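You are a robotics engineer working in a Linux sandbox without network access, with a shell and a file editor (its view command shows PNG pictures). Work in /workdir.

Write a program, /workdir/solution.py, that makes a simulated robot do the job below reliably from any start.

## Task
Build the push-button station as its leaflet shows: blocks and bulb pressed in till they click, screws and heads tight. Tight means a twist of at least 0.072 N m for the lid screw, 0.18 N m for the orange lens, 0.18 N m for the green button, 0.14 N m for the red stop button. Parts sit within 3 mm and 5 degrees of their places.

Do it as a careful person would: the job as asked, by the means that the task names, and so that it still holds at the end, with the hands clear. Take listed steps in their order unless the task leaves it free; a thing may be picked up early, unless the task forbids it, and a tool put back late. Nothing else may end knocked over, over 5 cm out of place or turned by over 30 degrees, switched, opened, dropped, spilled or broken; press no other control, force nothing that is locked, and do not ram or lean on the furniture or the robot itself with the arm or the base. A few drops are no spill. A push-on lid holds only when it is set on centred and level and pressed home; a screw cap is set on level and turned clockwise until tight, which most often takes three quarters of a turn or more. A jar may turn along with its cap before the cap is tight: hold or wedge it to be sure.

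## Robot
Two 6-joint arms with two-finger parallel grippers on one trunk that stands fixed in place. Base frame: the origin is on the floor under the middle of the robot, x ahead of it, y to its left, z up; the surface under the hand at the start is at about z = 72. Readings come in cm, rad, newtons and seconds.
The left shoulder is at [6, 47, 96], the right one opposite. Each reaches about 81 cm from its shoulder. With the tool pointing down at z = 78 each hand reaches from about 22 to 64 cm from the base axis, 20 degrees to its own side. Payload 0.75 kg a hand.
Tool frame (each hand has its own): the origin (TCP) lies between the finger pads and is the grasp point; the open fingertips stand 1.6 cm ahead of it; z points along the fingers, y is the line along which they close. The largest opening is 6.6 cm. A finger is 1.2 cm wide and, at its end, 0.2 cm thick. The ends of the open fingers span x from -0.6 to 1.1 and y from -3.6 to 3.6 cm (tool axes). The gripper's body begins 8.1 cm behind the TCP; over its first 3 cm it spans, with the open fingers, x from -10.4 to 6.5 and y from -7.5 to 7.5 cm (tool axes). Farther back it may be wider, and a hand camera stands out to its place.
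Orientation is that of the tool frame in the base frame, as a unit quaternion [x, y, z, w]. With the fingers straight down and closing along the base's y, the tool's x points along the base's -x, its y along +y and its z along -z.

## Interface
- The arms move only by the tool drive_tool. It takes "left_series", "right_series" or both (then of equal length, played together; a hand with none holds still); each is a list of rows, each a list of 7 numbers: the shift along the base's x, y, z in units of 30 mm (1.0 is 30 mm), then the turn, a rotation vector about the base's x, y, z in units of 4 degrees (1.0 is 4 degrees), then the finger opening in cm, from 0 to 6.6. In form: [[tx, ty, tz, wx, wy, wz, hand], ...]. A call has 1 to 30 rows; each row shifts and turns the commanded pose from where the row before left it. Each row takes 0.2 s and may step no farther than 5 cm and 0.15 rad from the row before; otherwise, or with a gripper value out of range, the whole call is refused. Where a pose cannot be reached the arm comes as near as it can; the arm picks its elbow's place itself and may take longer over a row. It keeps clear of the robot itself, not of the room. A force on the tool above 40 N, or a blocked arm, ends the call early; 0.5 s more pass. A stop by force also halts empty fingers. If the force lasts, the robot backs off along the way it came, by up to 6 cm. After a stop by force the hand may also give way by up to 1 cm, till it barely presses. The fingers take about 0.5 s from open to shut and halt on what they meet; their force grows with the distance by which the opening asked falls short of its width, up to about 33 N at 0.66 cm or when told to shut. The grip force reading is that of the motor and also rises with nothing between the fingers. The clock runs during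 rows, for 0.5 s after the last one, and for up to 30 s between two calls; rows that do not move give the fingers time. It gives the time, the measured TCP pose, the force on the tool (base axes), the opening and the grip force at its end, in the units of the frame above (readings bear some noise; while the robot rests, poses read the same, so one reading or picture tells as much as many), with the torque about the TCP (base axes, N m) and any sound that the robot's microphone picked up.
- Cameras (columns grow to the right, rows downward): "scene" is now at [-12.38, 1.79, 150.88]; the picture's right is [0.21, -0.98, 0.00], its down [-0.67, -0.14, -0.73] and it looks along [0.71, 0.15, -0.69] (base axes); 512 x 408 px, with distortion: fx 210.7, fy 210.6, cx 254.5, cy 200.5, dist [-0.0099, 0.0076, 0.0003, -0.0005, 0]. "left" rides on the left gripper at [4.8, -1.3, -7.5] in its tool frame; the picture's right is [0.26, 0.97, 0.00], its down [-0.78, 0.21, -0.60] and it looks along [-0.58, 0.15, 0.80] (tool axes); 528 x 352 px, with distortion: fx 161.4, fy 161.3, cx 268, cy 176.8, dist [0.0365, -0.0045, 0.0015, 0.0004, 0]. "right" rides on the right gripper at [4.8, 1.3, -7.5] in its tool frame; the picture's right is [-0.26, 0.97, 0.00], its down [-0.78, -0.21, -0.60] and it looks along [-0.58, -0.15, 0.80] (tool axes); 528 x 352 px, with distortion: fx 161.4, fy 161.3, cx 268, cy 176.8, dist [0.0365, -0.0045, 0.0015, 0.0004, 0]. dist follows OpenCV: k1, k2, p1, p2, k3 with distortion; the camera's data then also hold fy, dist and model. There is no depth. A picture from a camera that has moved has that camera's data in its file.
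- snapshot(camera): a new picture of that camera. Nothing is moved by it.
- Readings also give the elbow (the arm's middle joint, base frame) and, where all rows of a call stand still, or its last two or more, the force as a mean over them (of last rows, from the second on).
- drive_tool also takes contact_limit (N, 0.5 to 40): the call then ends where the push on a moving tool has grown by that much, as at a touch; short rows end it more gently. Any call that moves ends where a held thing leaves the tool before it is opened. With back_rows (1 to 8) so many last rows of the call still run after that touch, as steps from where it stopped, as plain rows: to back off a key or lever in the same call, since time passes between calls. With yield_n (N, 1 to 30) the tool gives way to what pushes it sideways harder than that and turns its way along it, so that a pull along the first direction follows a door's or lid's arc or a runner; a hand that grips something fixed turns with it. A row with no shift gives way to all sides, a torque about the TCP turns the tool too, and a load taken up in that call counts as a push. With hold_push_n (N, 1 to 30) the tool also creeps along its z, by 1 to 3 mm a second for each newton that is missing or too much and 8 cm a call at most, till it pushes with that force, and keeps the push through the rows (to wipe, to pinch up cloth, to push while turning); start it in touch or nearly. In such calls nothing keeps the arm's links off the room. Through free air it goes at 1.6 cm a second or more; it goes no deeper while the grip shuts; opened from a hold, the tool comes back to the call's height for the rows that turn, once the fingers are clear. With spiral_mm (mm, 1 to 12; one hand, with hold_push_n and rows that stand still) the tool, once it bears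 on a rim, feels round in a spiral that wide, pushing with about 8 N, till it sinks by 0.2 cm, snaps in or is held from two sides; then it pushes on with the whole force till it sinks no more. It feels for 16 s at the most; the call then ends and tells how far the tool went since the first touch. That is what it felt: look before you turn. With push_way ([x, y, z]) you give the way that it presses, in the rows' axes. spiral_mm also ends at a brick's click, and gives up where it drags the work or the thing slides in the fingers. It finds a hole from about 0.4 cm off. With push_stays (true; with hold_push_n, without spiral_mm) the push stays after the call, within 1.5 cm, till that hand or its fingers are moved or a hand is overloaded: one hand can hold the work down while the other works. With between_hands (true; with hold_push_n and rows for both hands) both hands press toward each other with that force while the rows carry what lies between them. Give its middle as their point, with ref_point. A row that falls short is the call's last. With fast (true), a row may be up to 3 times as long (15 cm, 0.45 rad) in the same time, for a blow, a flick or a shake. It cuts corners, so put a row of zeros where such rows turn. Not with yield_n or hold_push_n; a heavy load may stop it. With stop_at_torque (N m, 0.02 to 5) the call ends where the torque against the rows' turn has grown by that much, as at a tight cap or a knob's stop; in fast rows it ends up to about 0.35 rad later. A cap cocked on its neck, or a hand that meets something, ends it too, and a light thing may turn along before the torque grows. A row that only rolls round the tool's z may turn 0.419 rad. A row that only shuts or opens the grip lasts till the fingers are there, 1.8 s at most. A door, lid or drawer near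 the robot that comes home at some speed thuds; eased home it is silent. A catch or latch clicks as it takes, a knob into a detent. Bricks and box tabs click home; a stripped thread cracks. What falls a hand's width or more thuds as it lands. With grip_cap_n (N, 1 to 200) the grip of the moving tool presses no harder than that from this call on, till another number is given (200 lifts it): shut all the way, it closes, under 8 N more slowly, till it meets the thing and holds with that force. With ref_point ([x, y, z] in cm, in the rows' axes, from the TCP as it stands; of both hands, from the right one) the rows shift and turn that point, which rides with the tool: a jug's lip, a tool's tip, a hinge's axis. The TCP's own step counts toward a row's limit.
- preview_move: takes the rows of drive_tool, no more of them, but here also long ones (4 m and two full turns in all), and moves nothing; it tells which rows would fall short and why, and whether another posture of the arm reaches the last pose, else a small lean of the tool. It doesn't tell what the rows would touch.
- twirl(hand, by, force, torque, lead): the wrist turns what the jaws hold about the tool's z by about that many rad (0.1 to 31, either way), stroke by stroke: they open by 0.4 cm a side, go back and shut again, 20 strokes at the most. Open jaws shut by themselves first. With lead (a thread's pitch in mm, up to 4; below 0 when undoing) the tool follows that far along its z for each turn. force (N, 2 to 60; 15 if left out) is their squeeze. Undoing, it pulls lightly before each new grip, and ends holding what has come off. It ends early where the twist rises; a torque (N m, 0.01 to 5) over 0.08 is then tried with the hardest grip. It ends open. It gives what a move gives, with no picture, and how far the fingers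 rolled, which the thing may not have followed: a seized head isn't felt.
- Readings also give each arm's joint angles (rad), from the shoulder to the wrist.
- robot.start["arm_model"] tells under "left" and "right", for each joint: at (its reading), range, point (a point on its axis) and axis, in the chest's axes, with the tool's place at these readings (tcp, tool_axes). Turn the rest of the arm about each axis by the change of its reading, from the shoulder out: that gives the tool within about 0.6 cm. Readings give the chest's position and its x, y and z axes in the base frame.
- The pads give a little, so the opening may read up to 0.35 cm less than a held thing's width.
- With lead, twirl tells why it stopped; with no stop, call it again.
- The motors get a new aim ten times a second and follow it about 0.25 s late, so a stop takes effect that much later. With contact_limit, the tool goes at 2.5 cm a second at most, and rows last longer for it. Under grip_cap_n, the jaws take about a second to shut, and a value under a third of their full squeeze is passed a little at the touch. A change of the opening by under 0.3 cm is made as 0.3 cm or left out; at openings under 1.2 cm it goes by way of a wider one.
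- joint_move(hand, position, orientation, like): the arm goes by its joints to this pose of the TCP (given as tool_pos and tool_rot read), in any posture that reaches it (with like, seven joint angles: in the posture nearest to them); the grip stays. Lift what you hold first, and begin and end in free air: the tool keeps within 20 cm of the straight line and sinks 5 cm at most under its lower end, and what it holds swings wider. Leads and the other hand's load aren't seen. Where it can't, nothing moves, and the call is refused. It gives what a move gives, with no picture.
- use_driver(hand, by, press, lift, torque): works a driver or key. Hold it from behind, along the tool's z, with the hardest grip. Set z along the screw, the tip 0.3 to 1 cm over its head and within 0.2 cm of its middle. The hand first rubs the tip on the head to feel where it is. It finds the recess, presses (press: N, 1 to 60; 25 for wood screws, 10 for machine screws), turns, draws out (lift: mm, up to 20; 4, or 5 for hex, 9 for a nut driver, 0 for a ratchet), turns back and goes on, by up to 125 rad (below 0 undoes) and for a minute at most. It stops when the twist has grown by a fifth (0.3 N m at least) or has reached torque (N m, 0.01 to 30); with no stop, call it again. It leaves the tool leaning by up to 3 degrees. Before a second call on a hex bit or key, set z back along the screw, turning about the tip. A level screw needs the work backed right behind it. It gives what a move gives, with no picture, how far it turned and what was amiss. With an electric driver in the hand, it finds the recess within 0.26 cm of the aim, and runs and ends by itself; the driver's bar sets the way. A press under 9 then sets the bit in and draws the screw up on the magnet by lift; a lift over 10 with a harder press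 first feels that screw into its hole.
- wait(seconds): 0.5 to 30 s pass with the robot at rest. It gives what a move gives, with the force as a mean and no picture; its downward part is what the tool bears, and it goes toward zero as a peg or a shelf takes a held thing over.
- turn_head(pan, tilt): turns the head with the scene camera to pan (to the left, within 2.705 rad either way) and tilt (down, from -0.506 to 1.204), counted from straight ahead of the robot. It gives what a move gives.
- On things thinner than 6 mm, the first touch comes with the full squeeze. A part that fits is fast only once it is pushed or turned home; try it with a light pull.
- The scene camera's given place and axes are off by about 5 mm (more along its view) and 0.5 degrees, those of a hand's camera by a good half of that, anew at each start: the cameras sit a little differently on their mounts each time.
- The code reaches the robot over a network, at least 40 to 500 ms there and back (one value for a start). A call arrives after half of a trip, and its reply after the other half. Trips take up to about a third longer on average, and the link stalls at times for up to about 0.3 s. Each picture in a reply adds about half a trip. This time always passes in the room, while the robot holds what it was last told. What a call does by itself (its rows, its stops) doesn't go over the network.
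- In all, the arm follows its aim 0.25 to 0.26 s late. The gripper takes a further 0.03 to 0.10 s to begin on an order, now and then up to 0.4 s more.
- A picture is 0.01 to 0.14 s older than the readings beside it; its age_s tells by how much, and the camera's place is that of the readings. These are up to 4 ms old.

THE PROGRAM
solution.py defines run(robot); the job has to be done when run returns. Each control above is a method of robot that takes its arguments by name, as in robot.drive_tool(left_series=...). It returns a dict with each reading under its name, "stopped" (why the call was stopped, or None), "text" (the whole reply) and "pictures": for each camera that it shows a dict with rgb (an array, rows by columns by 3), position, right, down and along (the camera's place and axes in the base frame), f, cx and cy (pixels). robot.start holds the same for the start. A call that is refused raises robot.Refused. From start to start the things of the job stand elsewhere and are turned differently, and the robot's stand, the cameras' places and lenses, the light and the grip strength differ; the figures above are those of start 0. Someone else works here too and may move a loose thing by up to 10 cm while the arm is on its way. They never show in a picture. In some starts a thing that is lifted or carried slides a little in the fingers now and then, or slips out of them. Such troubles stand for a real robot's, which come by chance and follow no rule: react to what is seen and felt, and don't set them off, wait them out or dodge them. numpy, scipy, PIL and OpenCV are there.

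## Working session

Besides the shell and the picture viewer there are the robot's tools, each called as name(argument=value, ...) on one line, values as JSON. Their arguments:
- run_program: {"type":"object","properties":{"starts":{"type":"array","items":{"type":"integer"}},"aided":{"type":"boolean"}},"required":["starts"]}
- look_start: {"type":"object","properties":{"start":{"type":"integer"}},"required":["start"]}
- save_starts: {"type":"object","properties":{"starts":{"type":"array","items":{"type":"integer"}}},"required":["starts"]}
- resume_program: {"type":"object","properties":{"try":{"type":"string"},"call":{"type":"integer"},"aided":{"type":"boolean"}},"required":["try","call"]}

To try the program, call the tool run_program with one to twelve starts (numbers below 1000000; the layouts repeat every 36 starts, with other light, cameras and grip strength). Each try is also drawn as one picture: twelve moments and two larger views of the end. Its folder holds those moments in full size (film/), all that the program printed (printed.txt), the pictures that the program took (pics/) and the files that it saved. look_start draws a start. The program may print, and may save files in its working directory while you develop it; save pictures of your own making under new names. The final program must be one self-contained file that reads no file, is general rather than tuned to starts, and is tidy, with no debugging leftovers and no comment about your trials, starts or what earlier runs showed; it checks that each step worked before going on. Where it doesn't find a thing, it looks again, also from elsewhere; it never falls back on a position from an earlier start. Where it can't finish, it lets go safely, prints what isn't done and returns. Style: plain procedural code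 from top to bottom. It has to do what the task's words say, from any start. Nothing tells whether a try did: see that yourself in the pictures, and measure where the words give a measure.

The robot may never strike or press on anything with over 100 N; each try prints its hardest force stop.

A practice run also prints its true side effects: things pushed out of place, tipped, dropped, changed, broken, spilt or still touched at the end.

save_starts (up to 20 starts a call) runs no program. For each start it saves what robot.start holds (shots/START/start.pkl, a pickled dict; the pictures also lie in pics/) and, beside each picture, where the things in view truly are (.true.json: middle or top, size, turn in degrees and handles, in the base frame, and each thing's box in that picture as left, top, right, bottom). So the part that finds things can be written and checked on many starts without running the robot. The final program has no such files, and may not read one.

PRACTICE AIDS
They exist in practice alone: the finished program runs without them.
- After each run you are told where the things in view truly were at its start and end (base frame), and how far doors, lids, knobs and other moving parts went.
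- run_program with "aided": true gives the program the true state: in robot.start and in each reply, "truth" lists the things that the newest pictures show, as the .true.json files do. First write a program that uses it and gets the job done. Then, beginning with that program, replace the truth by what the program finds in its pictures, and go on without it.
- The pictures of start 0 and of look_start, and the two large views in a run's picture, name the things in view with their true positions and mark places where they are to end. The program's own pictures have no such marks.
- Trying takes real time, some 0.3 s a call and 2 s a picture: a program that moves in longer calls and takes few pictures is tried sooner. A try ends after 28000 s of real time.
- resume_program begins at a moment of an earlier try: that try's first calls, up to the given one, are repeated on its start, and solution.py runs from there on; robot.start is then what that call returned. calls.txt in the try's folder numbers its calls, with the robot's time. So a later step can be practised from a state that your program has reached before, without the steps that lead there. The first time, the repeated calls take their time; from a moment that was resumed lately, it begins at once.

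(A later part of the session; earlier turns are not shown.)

```bash
cd /workdir && cat src/27_parts.py src/70_planning.py src/80_handling.py
```

```text
# ---------------------------------------------------------------- the parts

def kind(shape, tinted, rests, turns, entry, proud, grips, steady=2, bites=(0.5, 0.28)):
    """A kind of part.

    tinted: how many of its solids carry its colour. rests: the sides that it can rest on, each as its own upward
    direction; it may be put down on the first steady ones. turns: in how many turns it looks the same.
    entry: how high over its place it meets the rim. proud: how high it may stand before it is pressed or screwed home.
    grips: for each the middle, the closing axis, the width and a cost. bites: how far the fingertips reach past that middle.
    """
    corners = np.vstack([corners for corners, _ in shape["solids"]])
    middle = (corners.min(0) + corners.max(0)) / 2
    return {"shape": shape, "paint": [(solid[0], k < tinted) for k, solid in enumerate(shape["solids"])],
            "rests": unit(rests), "steady": steady, "turns": turns, "entry": entry, "proud": proud, "grips": grips,
            "corners": corners, "middle": middle, "radius": np.linalg.norm(corners - middle, axis=1).max(),
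            "bites": bites, "creep": 0.11, "lying height": 0.55 * np.ptp(corners, axis=0).min()}


def block_kind(shape, height):
    grips = [((0, 0, 2.95), X, 1.78, 0), ((0, 0, 2.3), Y, 1.78, 0), ((0, 0, 1.2), Y, 1.78, 0.2), ((0, 0, 1.2), X, 3.78, 0.2),
             ((1.75, 0, 1.07), Z, 2.14, 0.8), ((1.55, 0, 1.07), Z, 2.14, 0.7), ((0, 0, height / 2), Z, height, 0.5)]
    for side in (1, -1):
        diagonals = [((1.89, 0, 0), (-1.89, 0, 2.14)), ((1.89, 0, 0), (-0.89, 0, TOWER_TOP)), ((1.89, 0.89, 1.2), (-1.89, -0.89, 1.2))]
        grips += [((a + b) / 2, unit(a - b), np.linalg.norm(a - b) - 0.1, 3) for a, b in np.multiply(diagonals, (side, 1, 1))]
    return {**kind(shape, 2, [Z, Y, X], 2, 0.43, 0.24, grips), "margin": 0.2}


def head_kind(shape, tinted, height, width, lean):
    head = kind(shape, tinted, [Z, X + lean * Z, -Z], ROUND, 0.8, 0.45, [((0, 0, height), Y, width, 0)])
    head["paint"].append((np.c_[circle(0, 0, 1.05, 12), np.zeros(12)], True))
    return head


ROUND = 24
LAMP, SWITCH = block_kind(LAMP_BLOCK, TOWER_TOP), block_kind(SWITCH_BLOCK, 3.78)
PILOT_BULB = kind(BULB, 1, [X, Z], ROUND, 0.85, 0.66, [((0, 0, 1.75), Y, 1.18, 0)], 1)
COVER = kind(LID, 1, [Z], 1, 0.39, 0.05, [((0, 0, 3.6), axis, 2.18, 0) for axis in (X, Y)])
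LID_SCREW = kind(SCREW, 2, [X + 0.055 * Z], ROUND, SHANK, 0.8, [((0, 0, 3.8), Y, 0.86, 0), ((0.18, 0, 3.62), Y, 0.86, 1)])
LEGEND = kind(PLATE, 12, [Z, X, -Z - 0.2 * X], 1, 0.98, 0.1,
              [((-2.33, 0, 0.7), Y, 3.06, 0), ((-2.33, 0, 0.2), Y, 3.06, 0.2)]
              + [((-2.33, y, 0.8), X, 1.13, 0.5 + abs(y)) for y in (-1, 0, 1)])
GREY_LEGEND = {**LEGEND, "paint": LEGEND["paint"] + [(np.c_[rectangle((-2.7, -1.95), (-1.4, 1.4)), [0.85] * 4], False)]}
FACE = CASE_TOP + LID_TOP

KIT = {
    "white lamp block": {**LAMP, "colour": "white", "place": (0, PITCH, SEAT_FLOOR)},
    "green switch block": {**SWITCH, "colour": "green", "place": (0, 0, SEAT_FLOOR)},
    "red switch block": {**SWITCH, "colour": "red", "place": (0, -PITCH, SEAT_FLOOR)},
    "bulb": {**PILOT_BULB, "colour": "cream", "place": (0, PITCH, SEAT_FLOOR + TOWER_TOP - 0.85)},
    "lid": {**COVER, "colour": "yellow", "place": (0, 0, CASE_TOP)},
    "right screw": {**LID_SCREW, "colour": "steel", "place": (0, -SCREW_SPAN, FACE - SHANK)},
    "left screw": {**LID_SCREW, "colour": "steel", "place": (0, SCREW_SPAN, FACE - SHANK)},
    "black plate": {**GREY_LEGEND, "colour": "black", "place": (0, 0, FACE)},
    "white plate": {**GREY_LEGEND, "colour": "white", "place": (0, PITCH, FACE)},
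    "red plate": {**LEGEND, "colour": "red", "place": (0, -PITCH, FACE)},
    "green button": {**head_kind(GREEN_BUTTON, 2, 0.9, 3.0, 0), "colour": "green", "place": (0, 0, FACE + RING)},
    "orange lens": {**head_kind(LENS, 1, 1.2, 2.96, 0), "colour": "orange", "place": (0, PITCH, FACE + RING)},
    "red stop button": {**head_kind(STOP_BUTTON, 1, 2.1, 3.76, 0.23), "colour": "red", "place": (0, -PITCH, FACE + RING)},
}
DRIVER = kind(SCREWDRIVER, 2, [X + 0.059 * Z], ROUND, 0.3, 0, [((0, 0, 17), Y, 3.27, 0)], bites=(1.2,))
PARTS = {**KIT, "screwdriver": {**DRIVER, "colour": "red", "creep": 0.25}}
SCREWS, PLATES = ["right screw", "left screw"], ["black plate", "white plate", "red plate"]
USUAL_SPOTS = {"right screw": SCREW_HOLES, "left screw": SCREW_HOLES, "screwdriver": [(9, -24.5, 1.2)]}
SNAPS = ["white lamp block", "green switch block", "red switch block", "bulb"]

# For what is screwed in: the twist that is asked for, the height of the fingertips over the foot, and the width there.
HEADS = {"green button": (0.18, 0.95, 3.0), "orange lens": (0.18, 1.0, 2.96), "red stop button": (0.14, 1.85, 3.76)}
THREADS = {**HEADS, **dict.fromkeys(SCREWS, (0.072, 3.72, 0.86))}

STATION = {"shape": join(CASE, *[moved(part["shape"], shift(part["place"])) for part in KIT.values()]),
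           "bites": (0.5, 0.28), "grips": [((0, y, 2.6), X, 5.8, 0) for y in (-7, 7)]}
# ---------------------------------------------------------------- planning grips and regrips

def grips_of(part):
    """Every way to hold a part: the tool's poses in the part's frame, the widths gripped and the costs."""
    grips = []
    for middle, axis, width, cost in part["grips"]:
        points = np.array([finger_points(width + 0.15), finger_points(width + 0.8)])
        for turn, flip, bite in product(np.radians(range(0, 360, 10)), (1, -1), part["bites"]):
            along = rot(turn * axis) @ (unit(np.cross(Y, axis)) if abs(axis[2]) > 1e-6 else -Z)
            R = np.c_[np.cross(flip * axis, along), flip * axis, along]
            G = pose(R, middle - R @ (PAD_X, 0, FINGER_TIP - bite))
            placed = apply(G, points)
            shut, ajar = np.min([(placed @ planes[:, :3].T + planes[:, 3]).max(2) for _, planes in part["shape"]["solids"]], (0, 2))
            if shut >= 0:
                grips.append((G, width, cost + 1.5 * (part["bites"][0] - bite) + 2 * (ajar < part.get("margin", -1))))
    return [np.array(column) for column in zip(*grips)]


def rough_grips(part, T):
    """Grips from all round on a part that lies at T, each by the two spots that stand out farthest."""
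    grips = []
    for axis in np.c_[circle(0, 0, 1, 36)[:18], np.zeros(18)] @ T[:3, :3]:
        spans = part["corners"] @ axis
        a, b = (part["corners"][np.abs(spans - end) < 0.1].mean(0) for end in (spans.min(), spans.max()))
        skew = np.linalg.norm(np.cross(unit(a - b), axis))
        grips += [((a + b) / 2 + aside * np.cross(axis, T[2, :3]), axis, np.ptp(spans), 3 * skew + abs(aside))
                  for aside in (-0.35, 0, 0.35)]
    return grips_of({**part, "grips": grips, "bites": (0.5, 0.25, 0.6 - part["lying height"])})


def alike(part, T):
    """The poses in which a part looks as it does at T, as far as they matter for gripping it."""
    turns = part["turns"]
    if turns == ROUND and abs(T[2, 2]) < 0.75:
        T, turns = T @ pose(rot_z(atan2(T[2, 1], T[2, 0]))), 2
    return [T @ pose(rot_z(2 * pi * k / turns)) for k in range(turns)]


def posture_cost(q):
    """High where the arm is near its limits or nearly straight in the elbow or the wrist."""
    usable = ((q > JOINT_LOW + 0.1) & (q < JOINT_HIGH - (0.1, 0.01, 0.1, 0.1, 0.1, 0.1))).all(-1)
    usable &= (q[..., 2] > 0.5) & (np.abs(q[..., 3]) < 2) & (q[..., 4] > 0.22)
    return np.where(usable, 6 * (1.05 - q[..., 2]).clip(0) ** 2 + 3 * (0.75 - q[..., 4]).clip(0) ** 2
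                    + 30 * (q[..., 1] - 1.18).clip(0) + 0.01 * q[..., 5] ** 2, np.inf)


def holding_costs(arm, room, poses, grips):
    """For each pose of a part and each grip, how awkward it is to take the part or to let it go.

    Poses in which the step has already met a setback count as more awkward.
    """
    tools, widths, _ = grips
    heights = np.einsum("pi,gij->pgj", poses[:, 2, :3], tools[:, :3, :3])
    costs = np.full(heights.shape[:2], np.inf)
    for width in np.unique(widths):
        p, g = np.nonzero((heights[..., 2] < -0.45) & (np.abs(heights[..., 1]) < 0.6) & (widths == width))
        T = poses[p] @ tools[g]
        cost = posture_cost(readings_for(arm, T)) + 0.4 * np.arccos(-T[:, 2, 2].clip(-1, 1)) ** 2 + 2 * T[:, 2, 1] ** 2
        p, g, T, cost = (column[np.isfinite(cost)] for column in (p, g, T, cost))
        tight = clearance(room["fine"], T, np.vstack([finger_points(width + 0.1), finger_points(width + 0.6)]))
        spread = clearance(room["fine"], T, finger_points(width + 1.5))
        body, rail = (clearance(room["wide"], T, points) for points in (BODY_POINTS, RAIL_AND_CAMERAS))
        cost += 4 * (0.15 - tight).clip(0) + 0.3 * (spread < 0) + 0.7 * ((1 - body).clip(0, 1.5) ** 2 + (1.5 - rail).clip(0) ** 2)
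        cost += sum(0.6 * (np.abs(T - shunned)[:, :3] < (0.3, 0.3, 0.3, 6)).all((1, 2)) for shunned in arm["shunned"])
        costs[p, g] = np.where((tight > 0) & (rail > -0.3), cost, np.inf)
    return costs


def free_spots(cell, room, radius):
    """Bare spots of the bench on which a part can be put down: one handy for each arm and two between them."""
    heights = raised(room["fine"], moved(join(DRIVER_BAY, *cell["lanes"]), cell["poses"]["board"])["solids"])
    points = np.dstack([*(np.indices(MAP_SIZE) * MAP_STEP + MAP_CORNER[:, None, None]), heights])
    levels = [np.uint8((np.abs(heights - level) < 0.05) & on_bench(cell, points)) for level in (BOARD_TOP, TABLE)]
    space = sum(cv2.distanceTransform(bare, cv2.DIST_L2, 5) for bare in levels) * MAP_STEP - 1.5 * levels[1]
    space, points = space[::5, ::5], points[::5, ::5]
    left, right = (np.linalg.norm((points - shoulder(hand))[..., :2], axis=-1) for hand in SIDE)
    cramped = 4 * (radius + 3.5 - space).clip(0) + 1000 * (space < radius + 0.7)
    spots = []
    for cost in (np.abs(left - 44), np.abs(right - 44), 2 * np.maximum(left, right), 2 * np.maximum(left, right)):
        if cramped.min() < 1000:
            spots.append(points.reshape(-1, 3)[(cost + cramped + 0.05 * np.abs(points[..., 1])).argmin()])
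            cramped = cramped + 1000 * (np.linalg.norm(points - spots[-1], axis=-1) < 5)
    return spots


def resting_places(cell, room, part):
    """Poses in which a part can be put down, each with its cost."""
    return [(resting(part, R, spot, spot[2]), 1.5 + 0.3 * k) for spot in free_spots(cell, room, part["radius"])
            for k, up in enumerate(part["rests"][:part["steady"]]) for R in turned_up(part, [up])]


def rough_move(cell, room, name):
    """A move that only gets a part away from a corner or from the end of the arms' reach; None if there is none."""
    arms, T = list(cell["arms"].values()), alike(PARTS[name], cell["poses"][name])[0]
    grips = rough_grips(PARTS[name], T)
    costs = np.vstack([holding_costs(arm, room, T[None], grips) for arm in arms]) + grips[2]
    if not np.isfinite(costs.min()):
        return None
    hand, hold = np.unravel_index(costs.argmin(), costs.shape)
    return {"arm": arms[hand], "from": T, "to": None, "final": False, "grip": grips[0][hold], "width": grips[1][hold]}


def plan(cell, name, goals):
    """The first move of the easiest way to bring a part to one of the goal poses, with regrips where needed."""
    part, room = PARTS[name], relief(cell, [name])
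    arms, grips = list(cell["arms"].values()), grips_of(part)
    for stops in ([], resting_places(cell, room, part)):
        places = [(cell["poses"][name], np.inf)] + [(T, 0) for T in goals] + stops
        owner, poses = map(np.array, zip(*[(k, T) for k, (place, _) in enumerate(places) for T in alike(part, place)]))
        final = (owner > 0) & (owner <= len(goals))
        costs = np.array([holding_costs(arm, room, poses, grips) for arm in arms]) * (1 + final[:, None])
        costs += 6 * (name in SCREWS) * np.outer(final, np.arccos(-grips[0][:, 2, 2].clip(-1, 1)) ** 2)
        tolls, remaining = np.array([toll for _, toll in places])[owner], np.where(final, 0, np.inf)
        for _ in range(4):
            leaving = costs + remaining[:, None]
            taking = costs + leaving.min(1, keepdims=True) + grips[2]
            best = np.minimum.reduceat(taking.min((0, 2)), np.searchsorted(owner, range(len(places))))
            remaining = np.where(final, 0, best[owner] + tolls)
        if best[0] < 1.7:
            break
    if not np.isfinite(best[0]):
        return rough_move(cell, room, name)
    first = taking[:, owner == 0]
    hand, start, hold = np.unravel_index(first.argmin(), first.shape)
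    end = leaving[hand, :, hold].argmin()
    return {"arm": arms[hand], "from": poses[start], "to": poses[end], "final": final[end], "grip": grips[0][hold],
            "width": grips[1][hold]}


def costs_as_held(cell, arm, poses):
    """How awkward it is to bring the held part to each of some poses, as it now sits in the hand."""
    grips = [np.array([inverse(arm["in hand"])]), np.array([arm["gap"]]), None]
    return holding_costs(arm, relief(cell), np.array(poses), grips)[:, 0]
# ---------------------------------------------------------------- picking up and putting down

TIPS, PADS = np.array([PAD_X, 0, FINGER_TIP]), np.array([PAD_X, 0, 0.4])


def opening_for(cell, name, T, width):
    """An opening at which the fingers, at T, stand well clear both of a part and of its neighbours."""
    room, extra = relief(cell, [name])["fine"], 0.6
    while extra < 1.9 and clearance(room, T, finger_points(width + 1.5 * extra + 0.4)) > 0:
        extra += 0.2
    return width + extra


def grip(cell, arm):
    set_fingers(cell, arm, 0, 1)
    set_fingers(cell, arm, 0, 2)


def lift(cell, arm, height):
    shift_command(cell, arm, [k * Z for k in (0.5, *np.linspace(1.2, height, round(height)))])


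def fit_in_hand(view, part, in_hand, others, pivot_sd):
    """Fits a part that is pinched between the fingers: it can slide along the pads and pivot between them."""
    tool, pads, creep = view["tool"], shift(TIPS - 0.3 * Z), part["creep"]
    spread = np.r_[creep * np.array([1, 0.64, 1]), np.radians([2, pivot_sd, 2])]

    def prior(T):
        return difference(inverse(tool) @ T @ inverse(in_hand) @ pads, pads) / spread

    T, found, length = fit([view], part["shape"], tool @ in_hand, prior, (14,) * (creep > 0.2) + (8, 4, 2, 2), others)
    return inverse(tool) @ T, found * length / (length + 20)


def steely(view):
    """A view in which steel stands out, by its share of blue, and the lid's holes do not."""
    red, _, blue = view["rgb"].astype(np.float32).transpose(2, 0, 1)
    return {**view, "tone": cv2.GaussianBlur(np.dstack([(blue - 0.5 * red).clip(0) + 10] * 3), (0, 0), 0.5)}


def fit_screw_point(view, in_hand):
    """Fits the point of a held screw, which pivots easily about its head."""
    tool, head, fits = view["tool"], shift(3.8 * Z), []
    for angle in np.linspace(-0.3, 0.3, 11):
        start = nudge(in_hand @ head, np.r_[0, 0, 0, 0, angle, 0])

        def prior(T):
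            return difference(inverse(tool) @ T @ head, start) / (0.01, 0.01, 0.01, 0.03, 0.06, 0.01)

        T, found, length = fit([view], detail(SCREW, 0, 1.2), tool @ start @ inverse(head), prior, (3, 2, 2))
        fits.append((inverse(tool) @ T, found * min(length / 13, 1)))
    return best_fit(fits)


def look_at_hand(cell, arm, guesses=()):
    """Measures how the held part sits between the fingers: about as it was gripped, or as in one of the guesses.

    Returns the picture, with the part as a solid in it, and whether the part was made out.
    """
    view, part, others = photograph(cell, arm), PARTS[arm["holds"]], solids_about(cell)
    creeps = (0, 0.35, 0.7) if arm["holds"] == "screwdriver" else (0,)
    starts = [T @ shift(k * Z) for T in (arm["as gripped"], *guesses) for k in creeps]
    pivot_sd, pivots = (2, (0,)) if arm["holds"] in HEADS else (6, (-0.5, 0, 0.5))
    in_hand, found = best_fit([fit_in_hand(view, part, T, others, pivot_sd) for T in starts])
    if found < 0.7 and arm["holds"] not in SCREWS:
        slides = [pose(rot_y(angle), TIPS + (x, 0, z)) @ shift(-TIPS) @ arm["as gripped"]
                  for x, z, angle in product((-0.4, 0, 0.4), (-0.3, 0.15, 0.6), pivots)]
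        slid = best_fit([fit_in_hand(view, part, T, others, pivot_sd) for T in slides])
        if slid[1] > found + 0.1:
            in_hand, found = slid
            arm["as gripped"] = in_hand
    if arm["holds"] in SCREWS:
        pointed = fit_screw_point(steely(view), in_hand)
        in_hand, found = pointed if pointed[1] > 0.55 else (in_hand, found)
    elif arm["holds"] == "screwdriver":
        arm["as gripped"] = in_hand
    debug("hand", cell, view, part["shape"], view["tool"] @ in_hand, found, difference(in_hand @ inverse(arm["in hand"]) @ shift(TIPS), shift(TIPS)), arm["gap"])
    arm["in hand"] = in_hand
    view["solids"] = view["solids"] + moved(part["shape"], view["tool"] @ in_hand)["solids"]
    return view, found > 0.22 and arm["gap"] > 0.2


def pick(cell, name, move):
    """Takes a loose part from where it is seen at the last moment."""
    arm, part, width = move["arm"], PARTS[name], move["width"]
    T = move["from"] @ move["grip"]
    make_way(cell, arm)
    travel(cell, arm, shift(4.5 * unit(Z - T[:3, 2])) @ T, 6.6)
    view, prior = photograph(cell, arm), near_pose(move["from"], (0.3, 0.3, 0.05), (0.7, 0.7, 4))
    seen, found, _ = fit([view], part["shape"], move["from"], prior, (6, 3, 2), solids_about(cell, [name]))
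    debug("hover", cell, view, part["shape"], seen, found, difference(seen, move["from"]))
    if found < 0.22:
        raise Setback(f"the {name} is not where it was")
    if part["turns"] == ROUND:
        seen = seen @ pose(rot_z(-yaw_of(inverse(move["from"]) @ seen)))
    T = seen @ move["grip"]
    arm["opening"] = opening_for(cell, name, T, width)
    align(cell, arm, shift(0.6 * Z) @ T, TIPS, 0.1)
    lower(cell, arm, TIPS, apply(T, TIPS))
    grip(cell, arm)
    debug("grip", cell, arm["gap"], width, difference(tool_pose(arm), T))
    off = difference(inverse(T) @ tool_pose(arm), pose())
    arm["in hand"] = arm["as gripped"] = inverse(move["grip"] @ pose(rot_y(off[4]), off[:3] * (1, 0, 1)))
    arm["holds"] = name
    cell["poses"].pop(name)
    glide(cell, arm, shift(4 * Z) @ tool_pose(arm))
    if not (-0.35 - part["creep"] < arm["gap"] - width < 0.3 and look_at_hand(cell, arm)[1]):
        raise Setback(f"the {name} was not gripped")


def drag_free(cell, name):
    """Sets shut fingers on a part that they cannot get round, and drags it to where there is more room."""
    points, heights = apply(cell["poses"][name], PARTS[name]["shape"]["edges"][:, :3]), relief(cell, [name])["fine"]
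    ways = np.c_[circle(0, 0, 1, 24), np.zeros(24)]
    climbs = sum((height_at(heights, points + k * ways[:, None]) - points[:, 2]).clip(0).mean(1) for k in range(1, 5))
    way = ways[(climbs + 0.01 * ways[:, 0]).argmin()]
    middle = middle_of(cell, name)
    arm, top = nearest_arm(cell, middle), np.r_[middle[:2], points[:, 2].max()]
    T = pose(viewpoint(cell, arm, middle, 1)[:3, :3], top) @ shift(-TIPS)
    make_way(cell, arm)
    travel(cell, arm, shift(3 * Z) @ T, 0)
    align(cell, arm, shift(Z) @ T, TIPS, 0.15)
    lower(cell, arm, TIPS, middle - Z, give=0.3)
    debug("dragging", cell, way, apply(tool_pose(arm), TIPS) - top, arm["force"], T[:3, 2])
    shift_command(cell, arm, np.linspace(0, 3, 13)[1:, None] * way)
    debug("dragged", cell, apply(tool_pose(arm), TIPS) - top, arm["force"])
    lift(cell, arm, 4)


def let_go(cell, arm):
    relax(cell, arm)
    name, T = arm["holds"], tool_pose(arm)
    cell["poses"][name], arm["holds"] = T @ arm["in hand"], None
    set_fingers(cell, arm, opening_for(cell, name, T, arm["gap"] + 0.1), 3)
    lift(cell, arm, 4)


def choose_turn(cell, arm, goal):
    """Of the turns in which the held part looks the same, goes by the handiest for a goal. Returns whether any will do."""
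    count = PARTS[arm["holds"]]["turns"]
    turns = [pose(rot_z(2 * pi * k / count)) for k in range(count)]
    costs = costs_as_held(cell, arm, [goal @ turn for turn in turns]) + 0.3 * (np.arange(count) > 0)
    for key in ("in hand", "as gripped"):
        arm[key] = arm[key] @ inverse(turns[costs.argmin()])
    return np.isfinite(costs.min())


def carry(cell, arm, goal, height):
    """Brings the held part to a height above a goal, also if it slides on the way. Returns the picture from there."""
    for _ in range(4):
        if not choose_turn(cell, arm, shift(1.4 * Z) @ goal):
            break
        before = arm["in hand"]
        travel(cell, arm, shift(height * Z) @ goal @ inverse(before))
        view, held = look_at_hand(cell, arm)
        if held and np.linalg.norm(difference(arm["in hand"], before) * (1, 1, 1, 3, 3, 3)) < 0.5:
            return view
    raise Setback(f"the {arm['holds']} has slid in the fingers")


def put_down(cell, arm, goal):
    carry(cell, arm, goal, 3)
    middle, T = apply(arm["in hand"], PARTS[arm["holds"]]["middle"]), goal @ inverse(arm["in hand"])
    align(cell, arm, shift(0.5 * Z) @ T, middle, 0.5)
    lower(cell, arm, middle, apply(T, middle) - 0.1 * Z)
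    let_go(cell, arm)


def lay_aside(cell, arm):
    """Puts the held part on a free spot in whatever way the grip allows, feeling for the board."""
    room, part = relief(cell), PARTS[arm["holds"]]
    places, tolls = zip(*[(T, toll) for place, toll in resting_places(cell, room, part) for T in alike(part, place)])
    costs = costs_as_held(cell, arm, [shift(0.3 * Z) @ T for T in places]) + tolls
    if np.isfinite(costs.min()):
        T = places[costs.argmin()] @ inverse(arm["in hand"])
    else:
        spot = min(free_spots(cell, room, part["radius"]), key=lambda spot: np.linalg.norm(spot - shoulder(arm["hand"])))
        T = pointing(arm["hand"], spot, 10)
        T[2, 3] -= clearance(room["fine"], T, np.vstack([TIPS, apply(arm["in hand"], part["corners"])]))
    travel(cell, arm, shift(4 * Z) @ T)
    align(cell, arm, shift(2 * Z) @ T, TIPS, 0.5)
    lower(cell, arm, TIPS, apply(T, TIPS) - Z)
    let_go(cell, arm)
```

```bash
cd /workdir && cat src/85_fitting.py src/86_tightening.py src/90_run.py
```

```text
# ---------------------------------------------------------------- fitting parts
# A "place" is a part's pose in the frame of the case.

def spiral(step, count):
    """Offsets that cover a disc evenly, from its middle outward."""
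    return [step * k ** 0.5 * np.array([cos(2.4 * k), sin(2.4 * k)]) for k in (0, *range(count - 1))]


def station_in(cell, view):
    """Where the case, with all that is fitted to it, appears in a view, and the share of its edges found."""
    T, others = cell["poses"]["case"], solids_about(cell, ["case", *cell["fitted"]])
    result = fit([view], station_shape(cell), T, near_pose(T, (0.4, 0.4, 0.1), (0.5, 0.5, 2)), (8, 4, 2, 2), others)
    if result[1] < 0.6:
        starts = [T @ standing(x, y, 0, yaw) for x, y, yaw in product((-0.6, 0.6), (-0.6, 0.6), (-0.1, 0, 0.1))]
        result = best_fit([result] + [fit([view], station_shape(cell), start, near_pose(start, (0.5, 0.5, 0.1), (0.5, 0.5, 3)),
                                          (10, 5, 3, 2), others) for start in starts])
    debug("station", cell, view, station_shape(cell), result[0], result[1], difference(result[0], T))
    return result[:2]


def sight_station(cell, view):
    seen, found = station_in(cell, view)
    if found < 0.35:
        cell["lost"] = True
        raise Setback("the case is not where it was")
    move_station(cell, seen)
    return seen


def held_pose(arm):
    return tool_pose(arm) @ arm["in hand"]


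def feel_round(cell, arm):
    """Lets the held part seek its hole under a light push."""
    drive_loosely(cell, arm, np.zeros(3), 3, hold_push_n=3, spiral_mm=3, push_way=[0, 0, -1])


def correct_depth(arm, excess):
    """A part that touches too high up is farther from the camera than it looked."""
    eye = inverse(tool_pose(arm)) @ camera_at(arm["hand"], arm["errors"], arm["q"])
    along = unit(arm["in hand"][:3, 3] - eye[:3, 3])
    arm["as gripped"] = shift(0.8 * np.clip(excess, -0.15, 0.3) * along) @ arm["in hand"]


def settle(cell, arm, place):
    """Lowers a part that has passed the rim. Returns whether it is seen to be in."""
    goal, proud = cell["poses"]["case"] @ place, PARTS[arm["holds"]]["proud"]
    lower(cell, arm, arm["in hand"][:3, 3], goal[:3, 3] + 0.5 * proud * Z, give=0.4, gently=arm["holds"] in PLATES)
    felt = difference(held_pose(arm), goal) * np.eye(6)[2]
    view, seen = look_at_hand(cell, arm)
    off = difference(held_pose(arm), sight_station(cell, view) @ place) if seen else felt
    if off[2] < -0.3:
        off = felt
    debug("settled", cell, arm["holds"], off, arm["force"])
    return off[2] < max(proud + 0.25, PARTS[arm["holds"]]["entry"] - 0.4) and hypot(*off[:2]) < 0.5 and hypot(*off[3:5]) < 0.25


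def sink_screw(cell, arm, place):
    """Lowers a screw into the lid as far as it goes. Returns whether it is well in."""
    goal = apply(cell["poses"]["case"] @ place, 0.3 * Z)
    height = lower(cell, arm, arm["in hand"][:3, 3], goal, give=0.4, gently=True) + 0.3
    debug("sunk", cell, height, held_pose(arm)[:3, 3] - goal, arm["force"])
    if height > SHANK - 1:
        correct_depth(arm, height - SHANK)
    return height < 2


def set_in(cell, arm, place):
    """Brings the held part over its place and feels its way past the rim."""
    name, clicks = arm["holds"], cell["clicks"]
    entry, proud = PARTS[name]["entry"], PARTS[name]["proud"]
    pivots = name in SCREWS + PLATES
    for count, offset in enumerate(spiral(0.04, 10 if pivots else 5)):
        goal = sight_station(cell, carry(cell, arm, cell["poses"]["case"] @ place, entry + 3)) @ place
        align(cell, arm, shift((entry + 0.5) * Z) @ goal @ inverse(arm["in hand"]), arm["in hand"][:3, 3], 0.3)
        goal = sight_station(cell, look_at_hand(cell, arm)[0]) @ place
        foot = arm["in hand"][:3, 3]
        align(cell, arm, shift((*offset, entry + 0.2)) @ goal @ inverse(arm["in hand"]), foot, 0.05)
        debug("aligned", cell, name, count, difference(held_pose(arm), goal))
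        lower(cell, arm, foot, goal[:3, 3] + max(0.5 * proud, entry - 0.4) * Z, give=0.3, gently=pivots)
        sunk = entry - difference(held_pose(arm), goal)[2]
        debug("lower", cell, sunk, difference(held_pose(arm), goal), arm["force"])
        if sunk < 0.19:
            correct_depth(arm, -sunk)
            if (count or name == "bulb") and not pivots:
                feel_round(cell, arm)
                sunk = entry - difference(held_pose(arm), goal)[2]
                debug("felt", cell, difference(held_pose(arm), goal), arm["force"])
        if (sunk >= 0.19 and (sink_screw if name in SCREWS else settle)(cell, arm, place)) or cell["clicks"] > clicks:
            return
        lift(cell, arm, entry + 2.5)
    raise Setback(f"the {name} did not go in")


def press_home(cell, arm, clicks):
    """Presses harder and harder till more clicks than these have been heard."""
    aim = arm["aim"]
    for force in range(8, 44, 4):
        if cell["clicks"] == clicks and np.linalg.norm(arm["force"]) < 32:
            send(cell, arm, [aim + bearing(arm, -force * Z)] * 2)
            debug("press", cell, force, held_pose(arm)[:3, 3], arm["force"])
    send(cell, arm, [aim])
    if cell["clicks"] == clicks:
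        raise Setback(f"the {arm['holds']} did not click")


def fit_near_place(cell, views, name, place):
    """The pose, at or about its place in the station, that best fits a part; and the share of its edges found."""
    shape, others, T = PARTS[name]["shape"], solids_about(cell, [name]), cell["poses"]["case"] @ place
    starts = [(start, 0.3, 4) for start in (T, shift(0.3 * Z) @ T, shift(0.6 * Z) @ T, cell["poses"].get(name, T))]
    if name in PLATES:
        starts += [(T @ standing(0, 0, 0.05, yaw), 0.05, (1.5, 1.5, 4)) for yaw in np.radians(range(0, 360, 10))]
    if name in SCREWS:
        views = views + [steely(view) for view in views]
        starts += [(shift(aside) @ T, 0.2, 3) for aside in product((-0.8, -0.4, 0, 0.4, 0.8), (-0.8, -0.4, 0, 0.4, 0.8), [0.7])]
    fits = [fit(views, shape, start, near_pose(start, *spread), (reach, 3, 2, 2), others)
            for start, *spread in starts for reach in (3, 6)]
    usual = np.median([length for _, _, length in fits])
    return best_fit([(T, found * min(length / (usual + 1), 1) ** 0.5) for T, found, length in fits])


def measure_fit(cell, arm, name, place):
    """How far a part sits from its place, as seen from three sides; None if it is not seen there."""
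    spot = apply(cell["poses"]["case"] @ place, PARTS[name]["corners"].max(0) * Z)
    views = look_from(cell, arm, close_poses(cell, arm, spot, [name]))
    sightings = [station_in(cell, view) for view in views]
    move_station(cell, best_fit(sightings)[0])
    case = cell["poses"]["case"]
    for view, (seen, _) in zip(views, sightings):
        view["camera"] = case @ inverse(seen) @ view["camera"]
    T, found = fit_near_place(cell, views, name, place)
    debug("check", cell, views[0], PARTS[name]["shape"], T, name, found, difference(inverse(case) @ T, place), dump=views)
    cell["poses"][name] = T
    return difference(inverse(case) @ T, place) if found > (0.3 if name in SNAPS + SCREWS else 0.42) else None


def close_enough(name, off, proud):
    """Whether a part that is off by so much sits well. A plate whose corner rides on a rib would turn with its head."""
    part = PARTS[name]
    top, corner = (off[:3] + np.cross(off[3:], point) for point in (part["corners"].max(0) * Z, (-2.3, 1.53, 0)))
    return (hypot(*top[:2]) < 0.3 and -0.17 < off[2] < proud + 0.15 and hypot(*off[3:5]) < 0.02 + 0.2 / part["radius"]
            and (part["turns"] == ROUND or abs(off[5]) < radians(4)) and (name not in PLATES or corner[2] < 0.17))


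def sits_well(cell, arm, name, place, proud):
    """Whether a part is seen in its place, standing at most so much proud. In doubt the other hand looks too."""
    offs = (measure_fit(cell, viewer, name, place) for viewer in (arm, other_arm(cell, arm)))
    return any(off is not None and close_enough(name, off, proud) for off in offs)


def fetch(cell, name, goals):
    """Gets a located part into a hand in a grip that suits one of the goals. Returns the arm and that goal."""
    for _ in range(6):
        move = plan(cell, name, goals)
        if move is None:
            drag_free(cell, name)
        else:
            debug("PLAN", cell, name, move["arm"]["hand"], move["final"], move["width"], (move["from"] @ move["grip"])[:3, 2], "rough" if move["to"] is None else (move["to"] @ move["grip"])[:3, 2])
            pick(cell, name, move)
            if move["final"]:
                return move["arm"], move["to"]
            if move["to"] is None:
                lay_aside(cell, move["arm"])
            else:
                put_down(cell, move["arm"], move["to"])
        locate(cell, name)
    raise Setback(f"no good grip on the {name} was found")


def install(cell, name):
    """Brings a part to its place in the station, and checks that it sits there. What has clicked in is not pulled out again."""
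    locate(cell, name)
    part, case = PARTS[name], cell["poses"]["case"]
    place = shift(part["place"])
    if name not in cell["clicked"] or np.linalg.norm(middle_of(cell, name) - apply(case @ place, part["middle"])) > 1:
        above = shift((1.4 if name in SCREWS else 0.5 * part["proud"]) * Z)
        arm, goal = fetch(cell, name, [case @ place @ above])
        place, clicks = inverse(case) @ goal @ inverse(above), cell["clicks"]
        set_in(cell, arm, place)
        if name in SNAPS:
            press_home(cell, arm, clicks)
            cell["clicked"].append(name)
        let_go(cell, arm)
        if not sits_well(cell, arm, name, place, part["proud"]):
            raise Setback(f"the {name} does not sit in its place")
    cell["fitted"][name] = place
    for inside in SNAPS if name == "lid" else []:
        cell["fitted"].pop(inside, None), cell["poses"].pop(inside, None)
        cell["done"].append(inside)


def secure(cell, name):
    """Fits a part unless it is seen to sit in its place already."""
    place = cell["fitted"].get(name)
    if place is None or not sits_well(cell, cell["arms"]["right"], name, place, PARTS[name]["proud"]):
        cell["fitted"].pop(name, None)
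        install(cell, name)


def put_aside(cell, name):
    """Takes a located part to a free spot of the bench, upright if it can stand."""
    goals = [T for T, _ in resting_places(cell, relief(cell, [name]), PARTS[name])]
    put_down(cell, *fetch(cell, name, [T for T in goals if T[2, 2] > 0.9] or goals))
# ---------------------------------------------------------------- turning with the fingers

def upright_tool(arm, case, name, height, roll, point):
    """The pose of an upright tool, rolled by an angle, that has one of its points at a height over a part's place."""
    spot = apply(case, PARTS[name]["place"] + height * Z)
    return pointing(arm["hand"], spot, 0) @ pose(rot_z(roll)) @ shift(-point)


def turn_wrist(cell, arm, steps, torque, point=np.zeros(3)):
    """Turns the tool clockwise about one of its points. Returns after how many rad the twist rose to a torque, if at all."""
    command, start = forward(arm["hand"], arm["aim"]), arm["q"][5]
    aims = [joints_for(arm["hand"], command @ pose(rot_z(angle), point) @ shift(-point)) for angle in np.cumsum(steps)]
    stop = drive(cell, arm, aims, stop_at_torque=torque)
    return abs(arm["q"][5] - start) if stop and "torque" in stop else np.inf


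def twist_head(cell, arm, name, steps, offset, torque):
    """Grips a head from above, its axis offset from the wrist's along the pads, and turns it. Returns as turn_wrist."""
    _, height, width = THREADS[name]
    hold = name, height + FINGER_TIP, -sum(steps) / 2, offset * X
    travel(cell, arm, shift(3 * Z) @ upright_tool(arm, cell["poses"]["case"], *hold), width + 1.2)
    T = upright_tool(arm, sight_station(cell, photograph(cell, arm)), *hold)
    align(cell, arm, shift(0.4 * Z) @ T, TIPS, 0.07)
    lower(cell, arm, TIPS, apply(T, TIPS), give=0.3)
    grip(cell, arm)
    debug("gripped", cell, apply(inverse(T) @ tool_pose(arm), TIPS) - TIPS, arm["force"], arm["gap"])
    turned = turn_wrist(cell, arm, steps, torque) if abs(arm["gap"] - width) < 0.3 else np.inf
    debug("turned", cell, name, torque, turned, arm["moment"][2], arm["force"], arm["gap"], spy=arm)
    relax(cell, arm)
    set_fingers(cell, arm, width + 1.2, 3)
    lift(cell, arm, 3.2)
    return turned


def run_down(cell, name):
    """Turns a screw in with the fingers, till it is seen to be down or they can do no more."""
    arm = cell["arms"]["right"]
    make_way(cell, arm)
    for strokes in (5, 3):
        for _ in range(strokes):
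            twist_head(cell, arm, name, [0.2] * 28, 0.1, 0.2)
        off = measure_fit(cell, arm, name, cell["fitted"][name])
        if off is not None and off[2] < 0.15:
            return


def tighten(cell, name):
    """Runs a head down and then twists it well past what is asked, till a new grip meets that twist at once."""
    arm, needed = cell["arms"]["right"], HEADS[name][0]
    make_way(cell, arm)
    for _ in range(12):
        if twist_head(cell, arm, name, [0.2] * 28, 0.1, 0.8 * needed) < np.inf:
            if any(twist_head(cell, arm, name, [0.1] * 16, 0.25, 1.25 * needed) < 0.8 for _ in range(2)):
                break
    else:
        raise Setback(f"the {name} did not get tight")
    if not sits_well(cell, arm, name, cell["fitted"][name], 0.1):
        raise Setback(f"the {name} is not screwed right down")


def take_off(cell, name):
    """Unscrews a head and puts it aside."""
    arm = cell["arms"]["right"]
    make_way(cell, arm)
    for _ in range(4):
        twist_head(cell, arm, name, [-0.2] * 28, 0.1, 1)
    del cell["fitted"][name]
    locate(cell, name)
    put_aside(cell, name)


def mount_head(cell, name, plate):
    """Screws a head on over its plate. If the plate has turned aside by then, the head comes off again."""
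    if name not in cell["fitted"]:
        secure(cell, plate)
    secure(cell, name)
    tighten(cell, name)
    off = measure_fit(cell, cell["arms"]["right"], plate, cell["fitted"][plate])
    if off is not None and abs(off[5]) > radians(8):
        take_off(cell, name)
        raise Setback(f"the {plate} has turned under the {name}")
# ---------------------------------------------------------------- the job

def list_steps():
    """The steps of the job in the leaflet's order, each as its wording, its action and the action's arguments."""
    steps = [(f"fit the {name}", install, name) for name in SNAPS + ["lid"]]
    steps += [("clear the case's way", clear_route), ("pull the case near", slide_case, "corner"),
              ("slide the case to the right", slide_case, "berth")]
    steps += [(f"set the {screw} in", install, screw) for screw in SCREWS]
    steps += [(f"turn the {screw} in", run_down, screw) for screw in SCREWS]
    steps += [("tighten the screws", drive_screws), ("put the screwdriver back", put_driver_back)]
    steps += [(f"fit the {plate}", install, plate) for plate in PLATES]
    steps += [(f"screw the {head} on tight", mount_head, head, plate) for head, plate in zip(HEADS, PLATES)]
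    return steps + [("slide the case to the middle", slide_case, "corner"), ("push the case back", slide_case, "home")]


def free_hands(cell):
    """Lays aside what the hands hold and lifts them clear. What a hand has lost is first looked for beneath it."""
    for arm in cell["arms"].values():
        name = arm["holds"]
        if name and arm["gap"] > 0.2:
            drive_loosely(cell, arm, 0.8 * Z, 6)
            look_at_hand(cell, arm)
            (lay_driver_down if name == "screwdriver" and "driver's rest" in cell else lay_aside)(cell, arm)
            continue
        if name:
            spot, arm["holds"] = apply(held_pose(arm), PARTS[name]["middle"]), None
            cell["leads"][name] = [np.r_[spot[:2], height_at(relief(cell)["fine"], spot) + PARTS[name]["lying height"]]]
        if tool_pose(arm)[2, 3] < BOARD_TOP + 15:
            set_fingers(cell, arm, max(arm["opening"], arm["gap"] + 1), 3)
            drive_loosely(cell, arm, 0.8 * Z, 8)


def attempt(cell, action, *arguments, tries=6):
    """Does something, beginning it anew after a setback. Returns whether it worked."""
    for count in range(tries):
        for arm in cell["arms"].values():
            arm["shunned"] = [*arm["shunned"], tool_pose(arm)] if count else []
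        try:
            if count:
                free_hands(cell)
            if count > 1 or cell["lost"]:
                search(cell, survey(cell))
                cell["lost"] = False
            action(cell, *arguments)
            return True
        except (Setback, cell["robot"].Refused) as trouble:
            print(f"Setback: {trouble}")
            debug("SETBACK", cell, trouble)
    return False


def stand_clear(cell):
    free_hands(cell)
    for arm in cell["arms"].values():
        park(cell, arm)


def new_cell(robot):
    cell = {"robot": robot, "arms": {hand: new_arm(hand) for hand in SIDE}, "poses": {}, "fitted": {}, "done": [],
            "leads": {}, "clicks": 0, "clicked": [], "lanes": [], "lost": True}
    take_readings(cell, robot.start)
    return cell


def run(robot):
    cell, steps = new_cell(robot), list_steps()
    while steps and attempt(cell, *steps[0][1:]):
        steps.pop(0)
    if len(steps) > 2 and "route" in cell and attempt(cell, free_hands):
        if all(attempt(cell, *step[1:]) for step in steps[-2:]):
            del steps[-2:]
    attempt(cell, stand_clear)
    for step in steps:
        print(f"Not done: {step[0]}")
```

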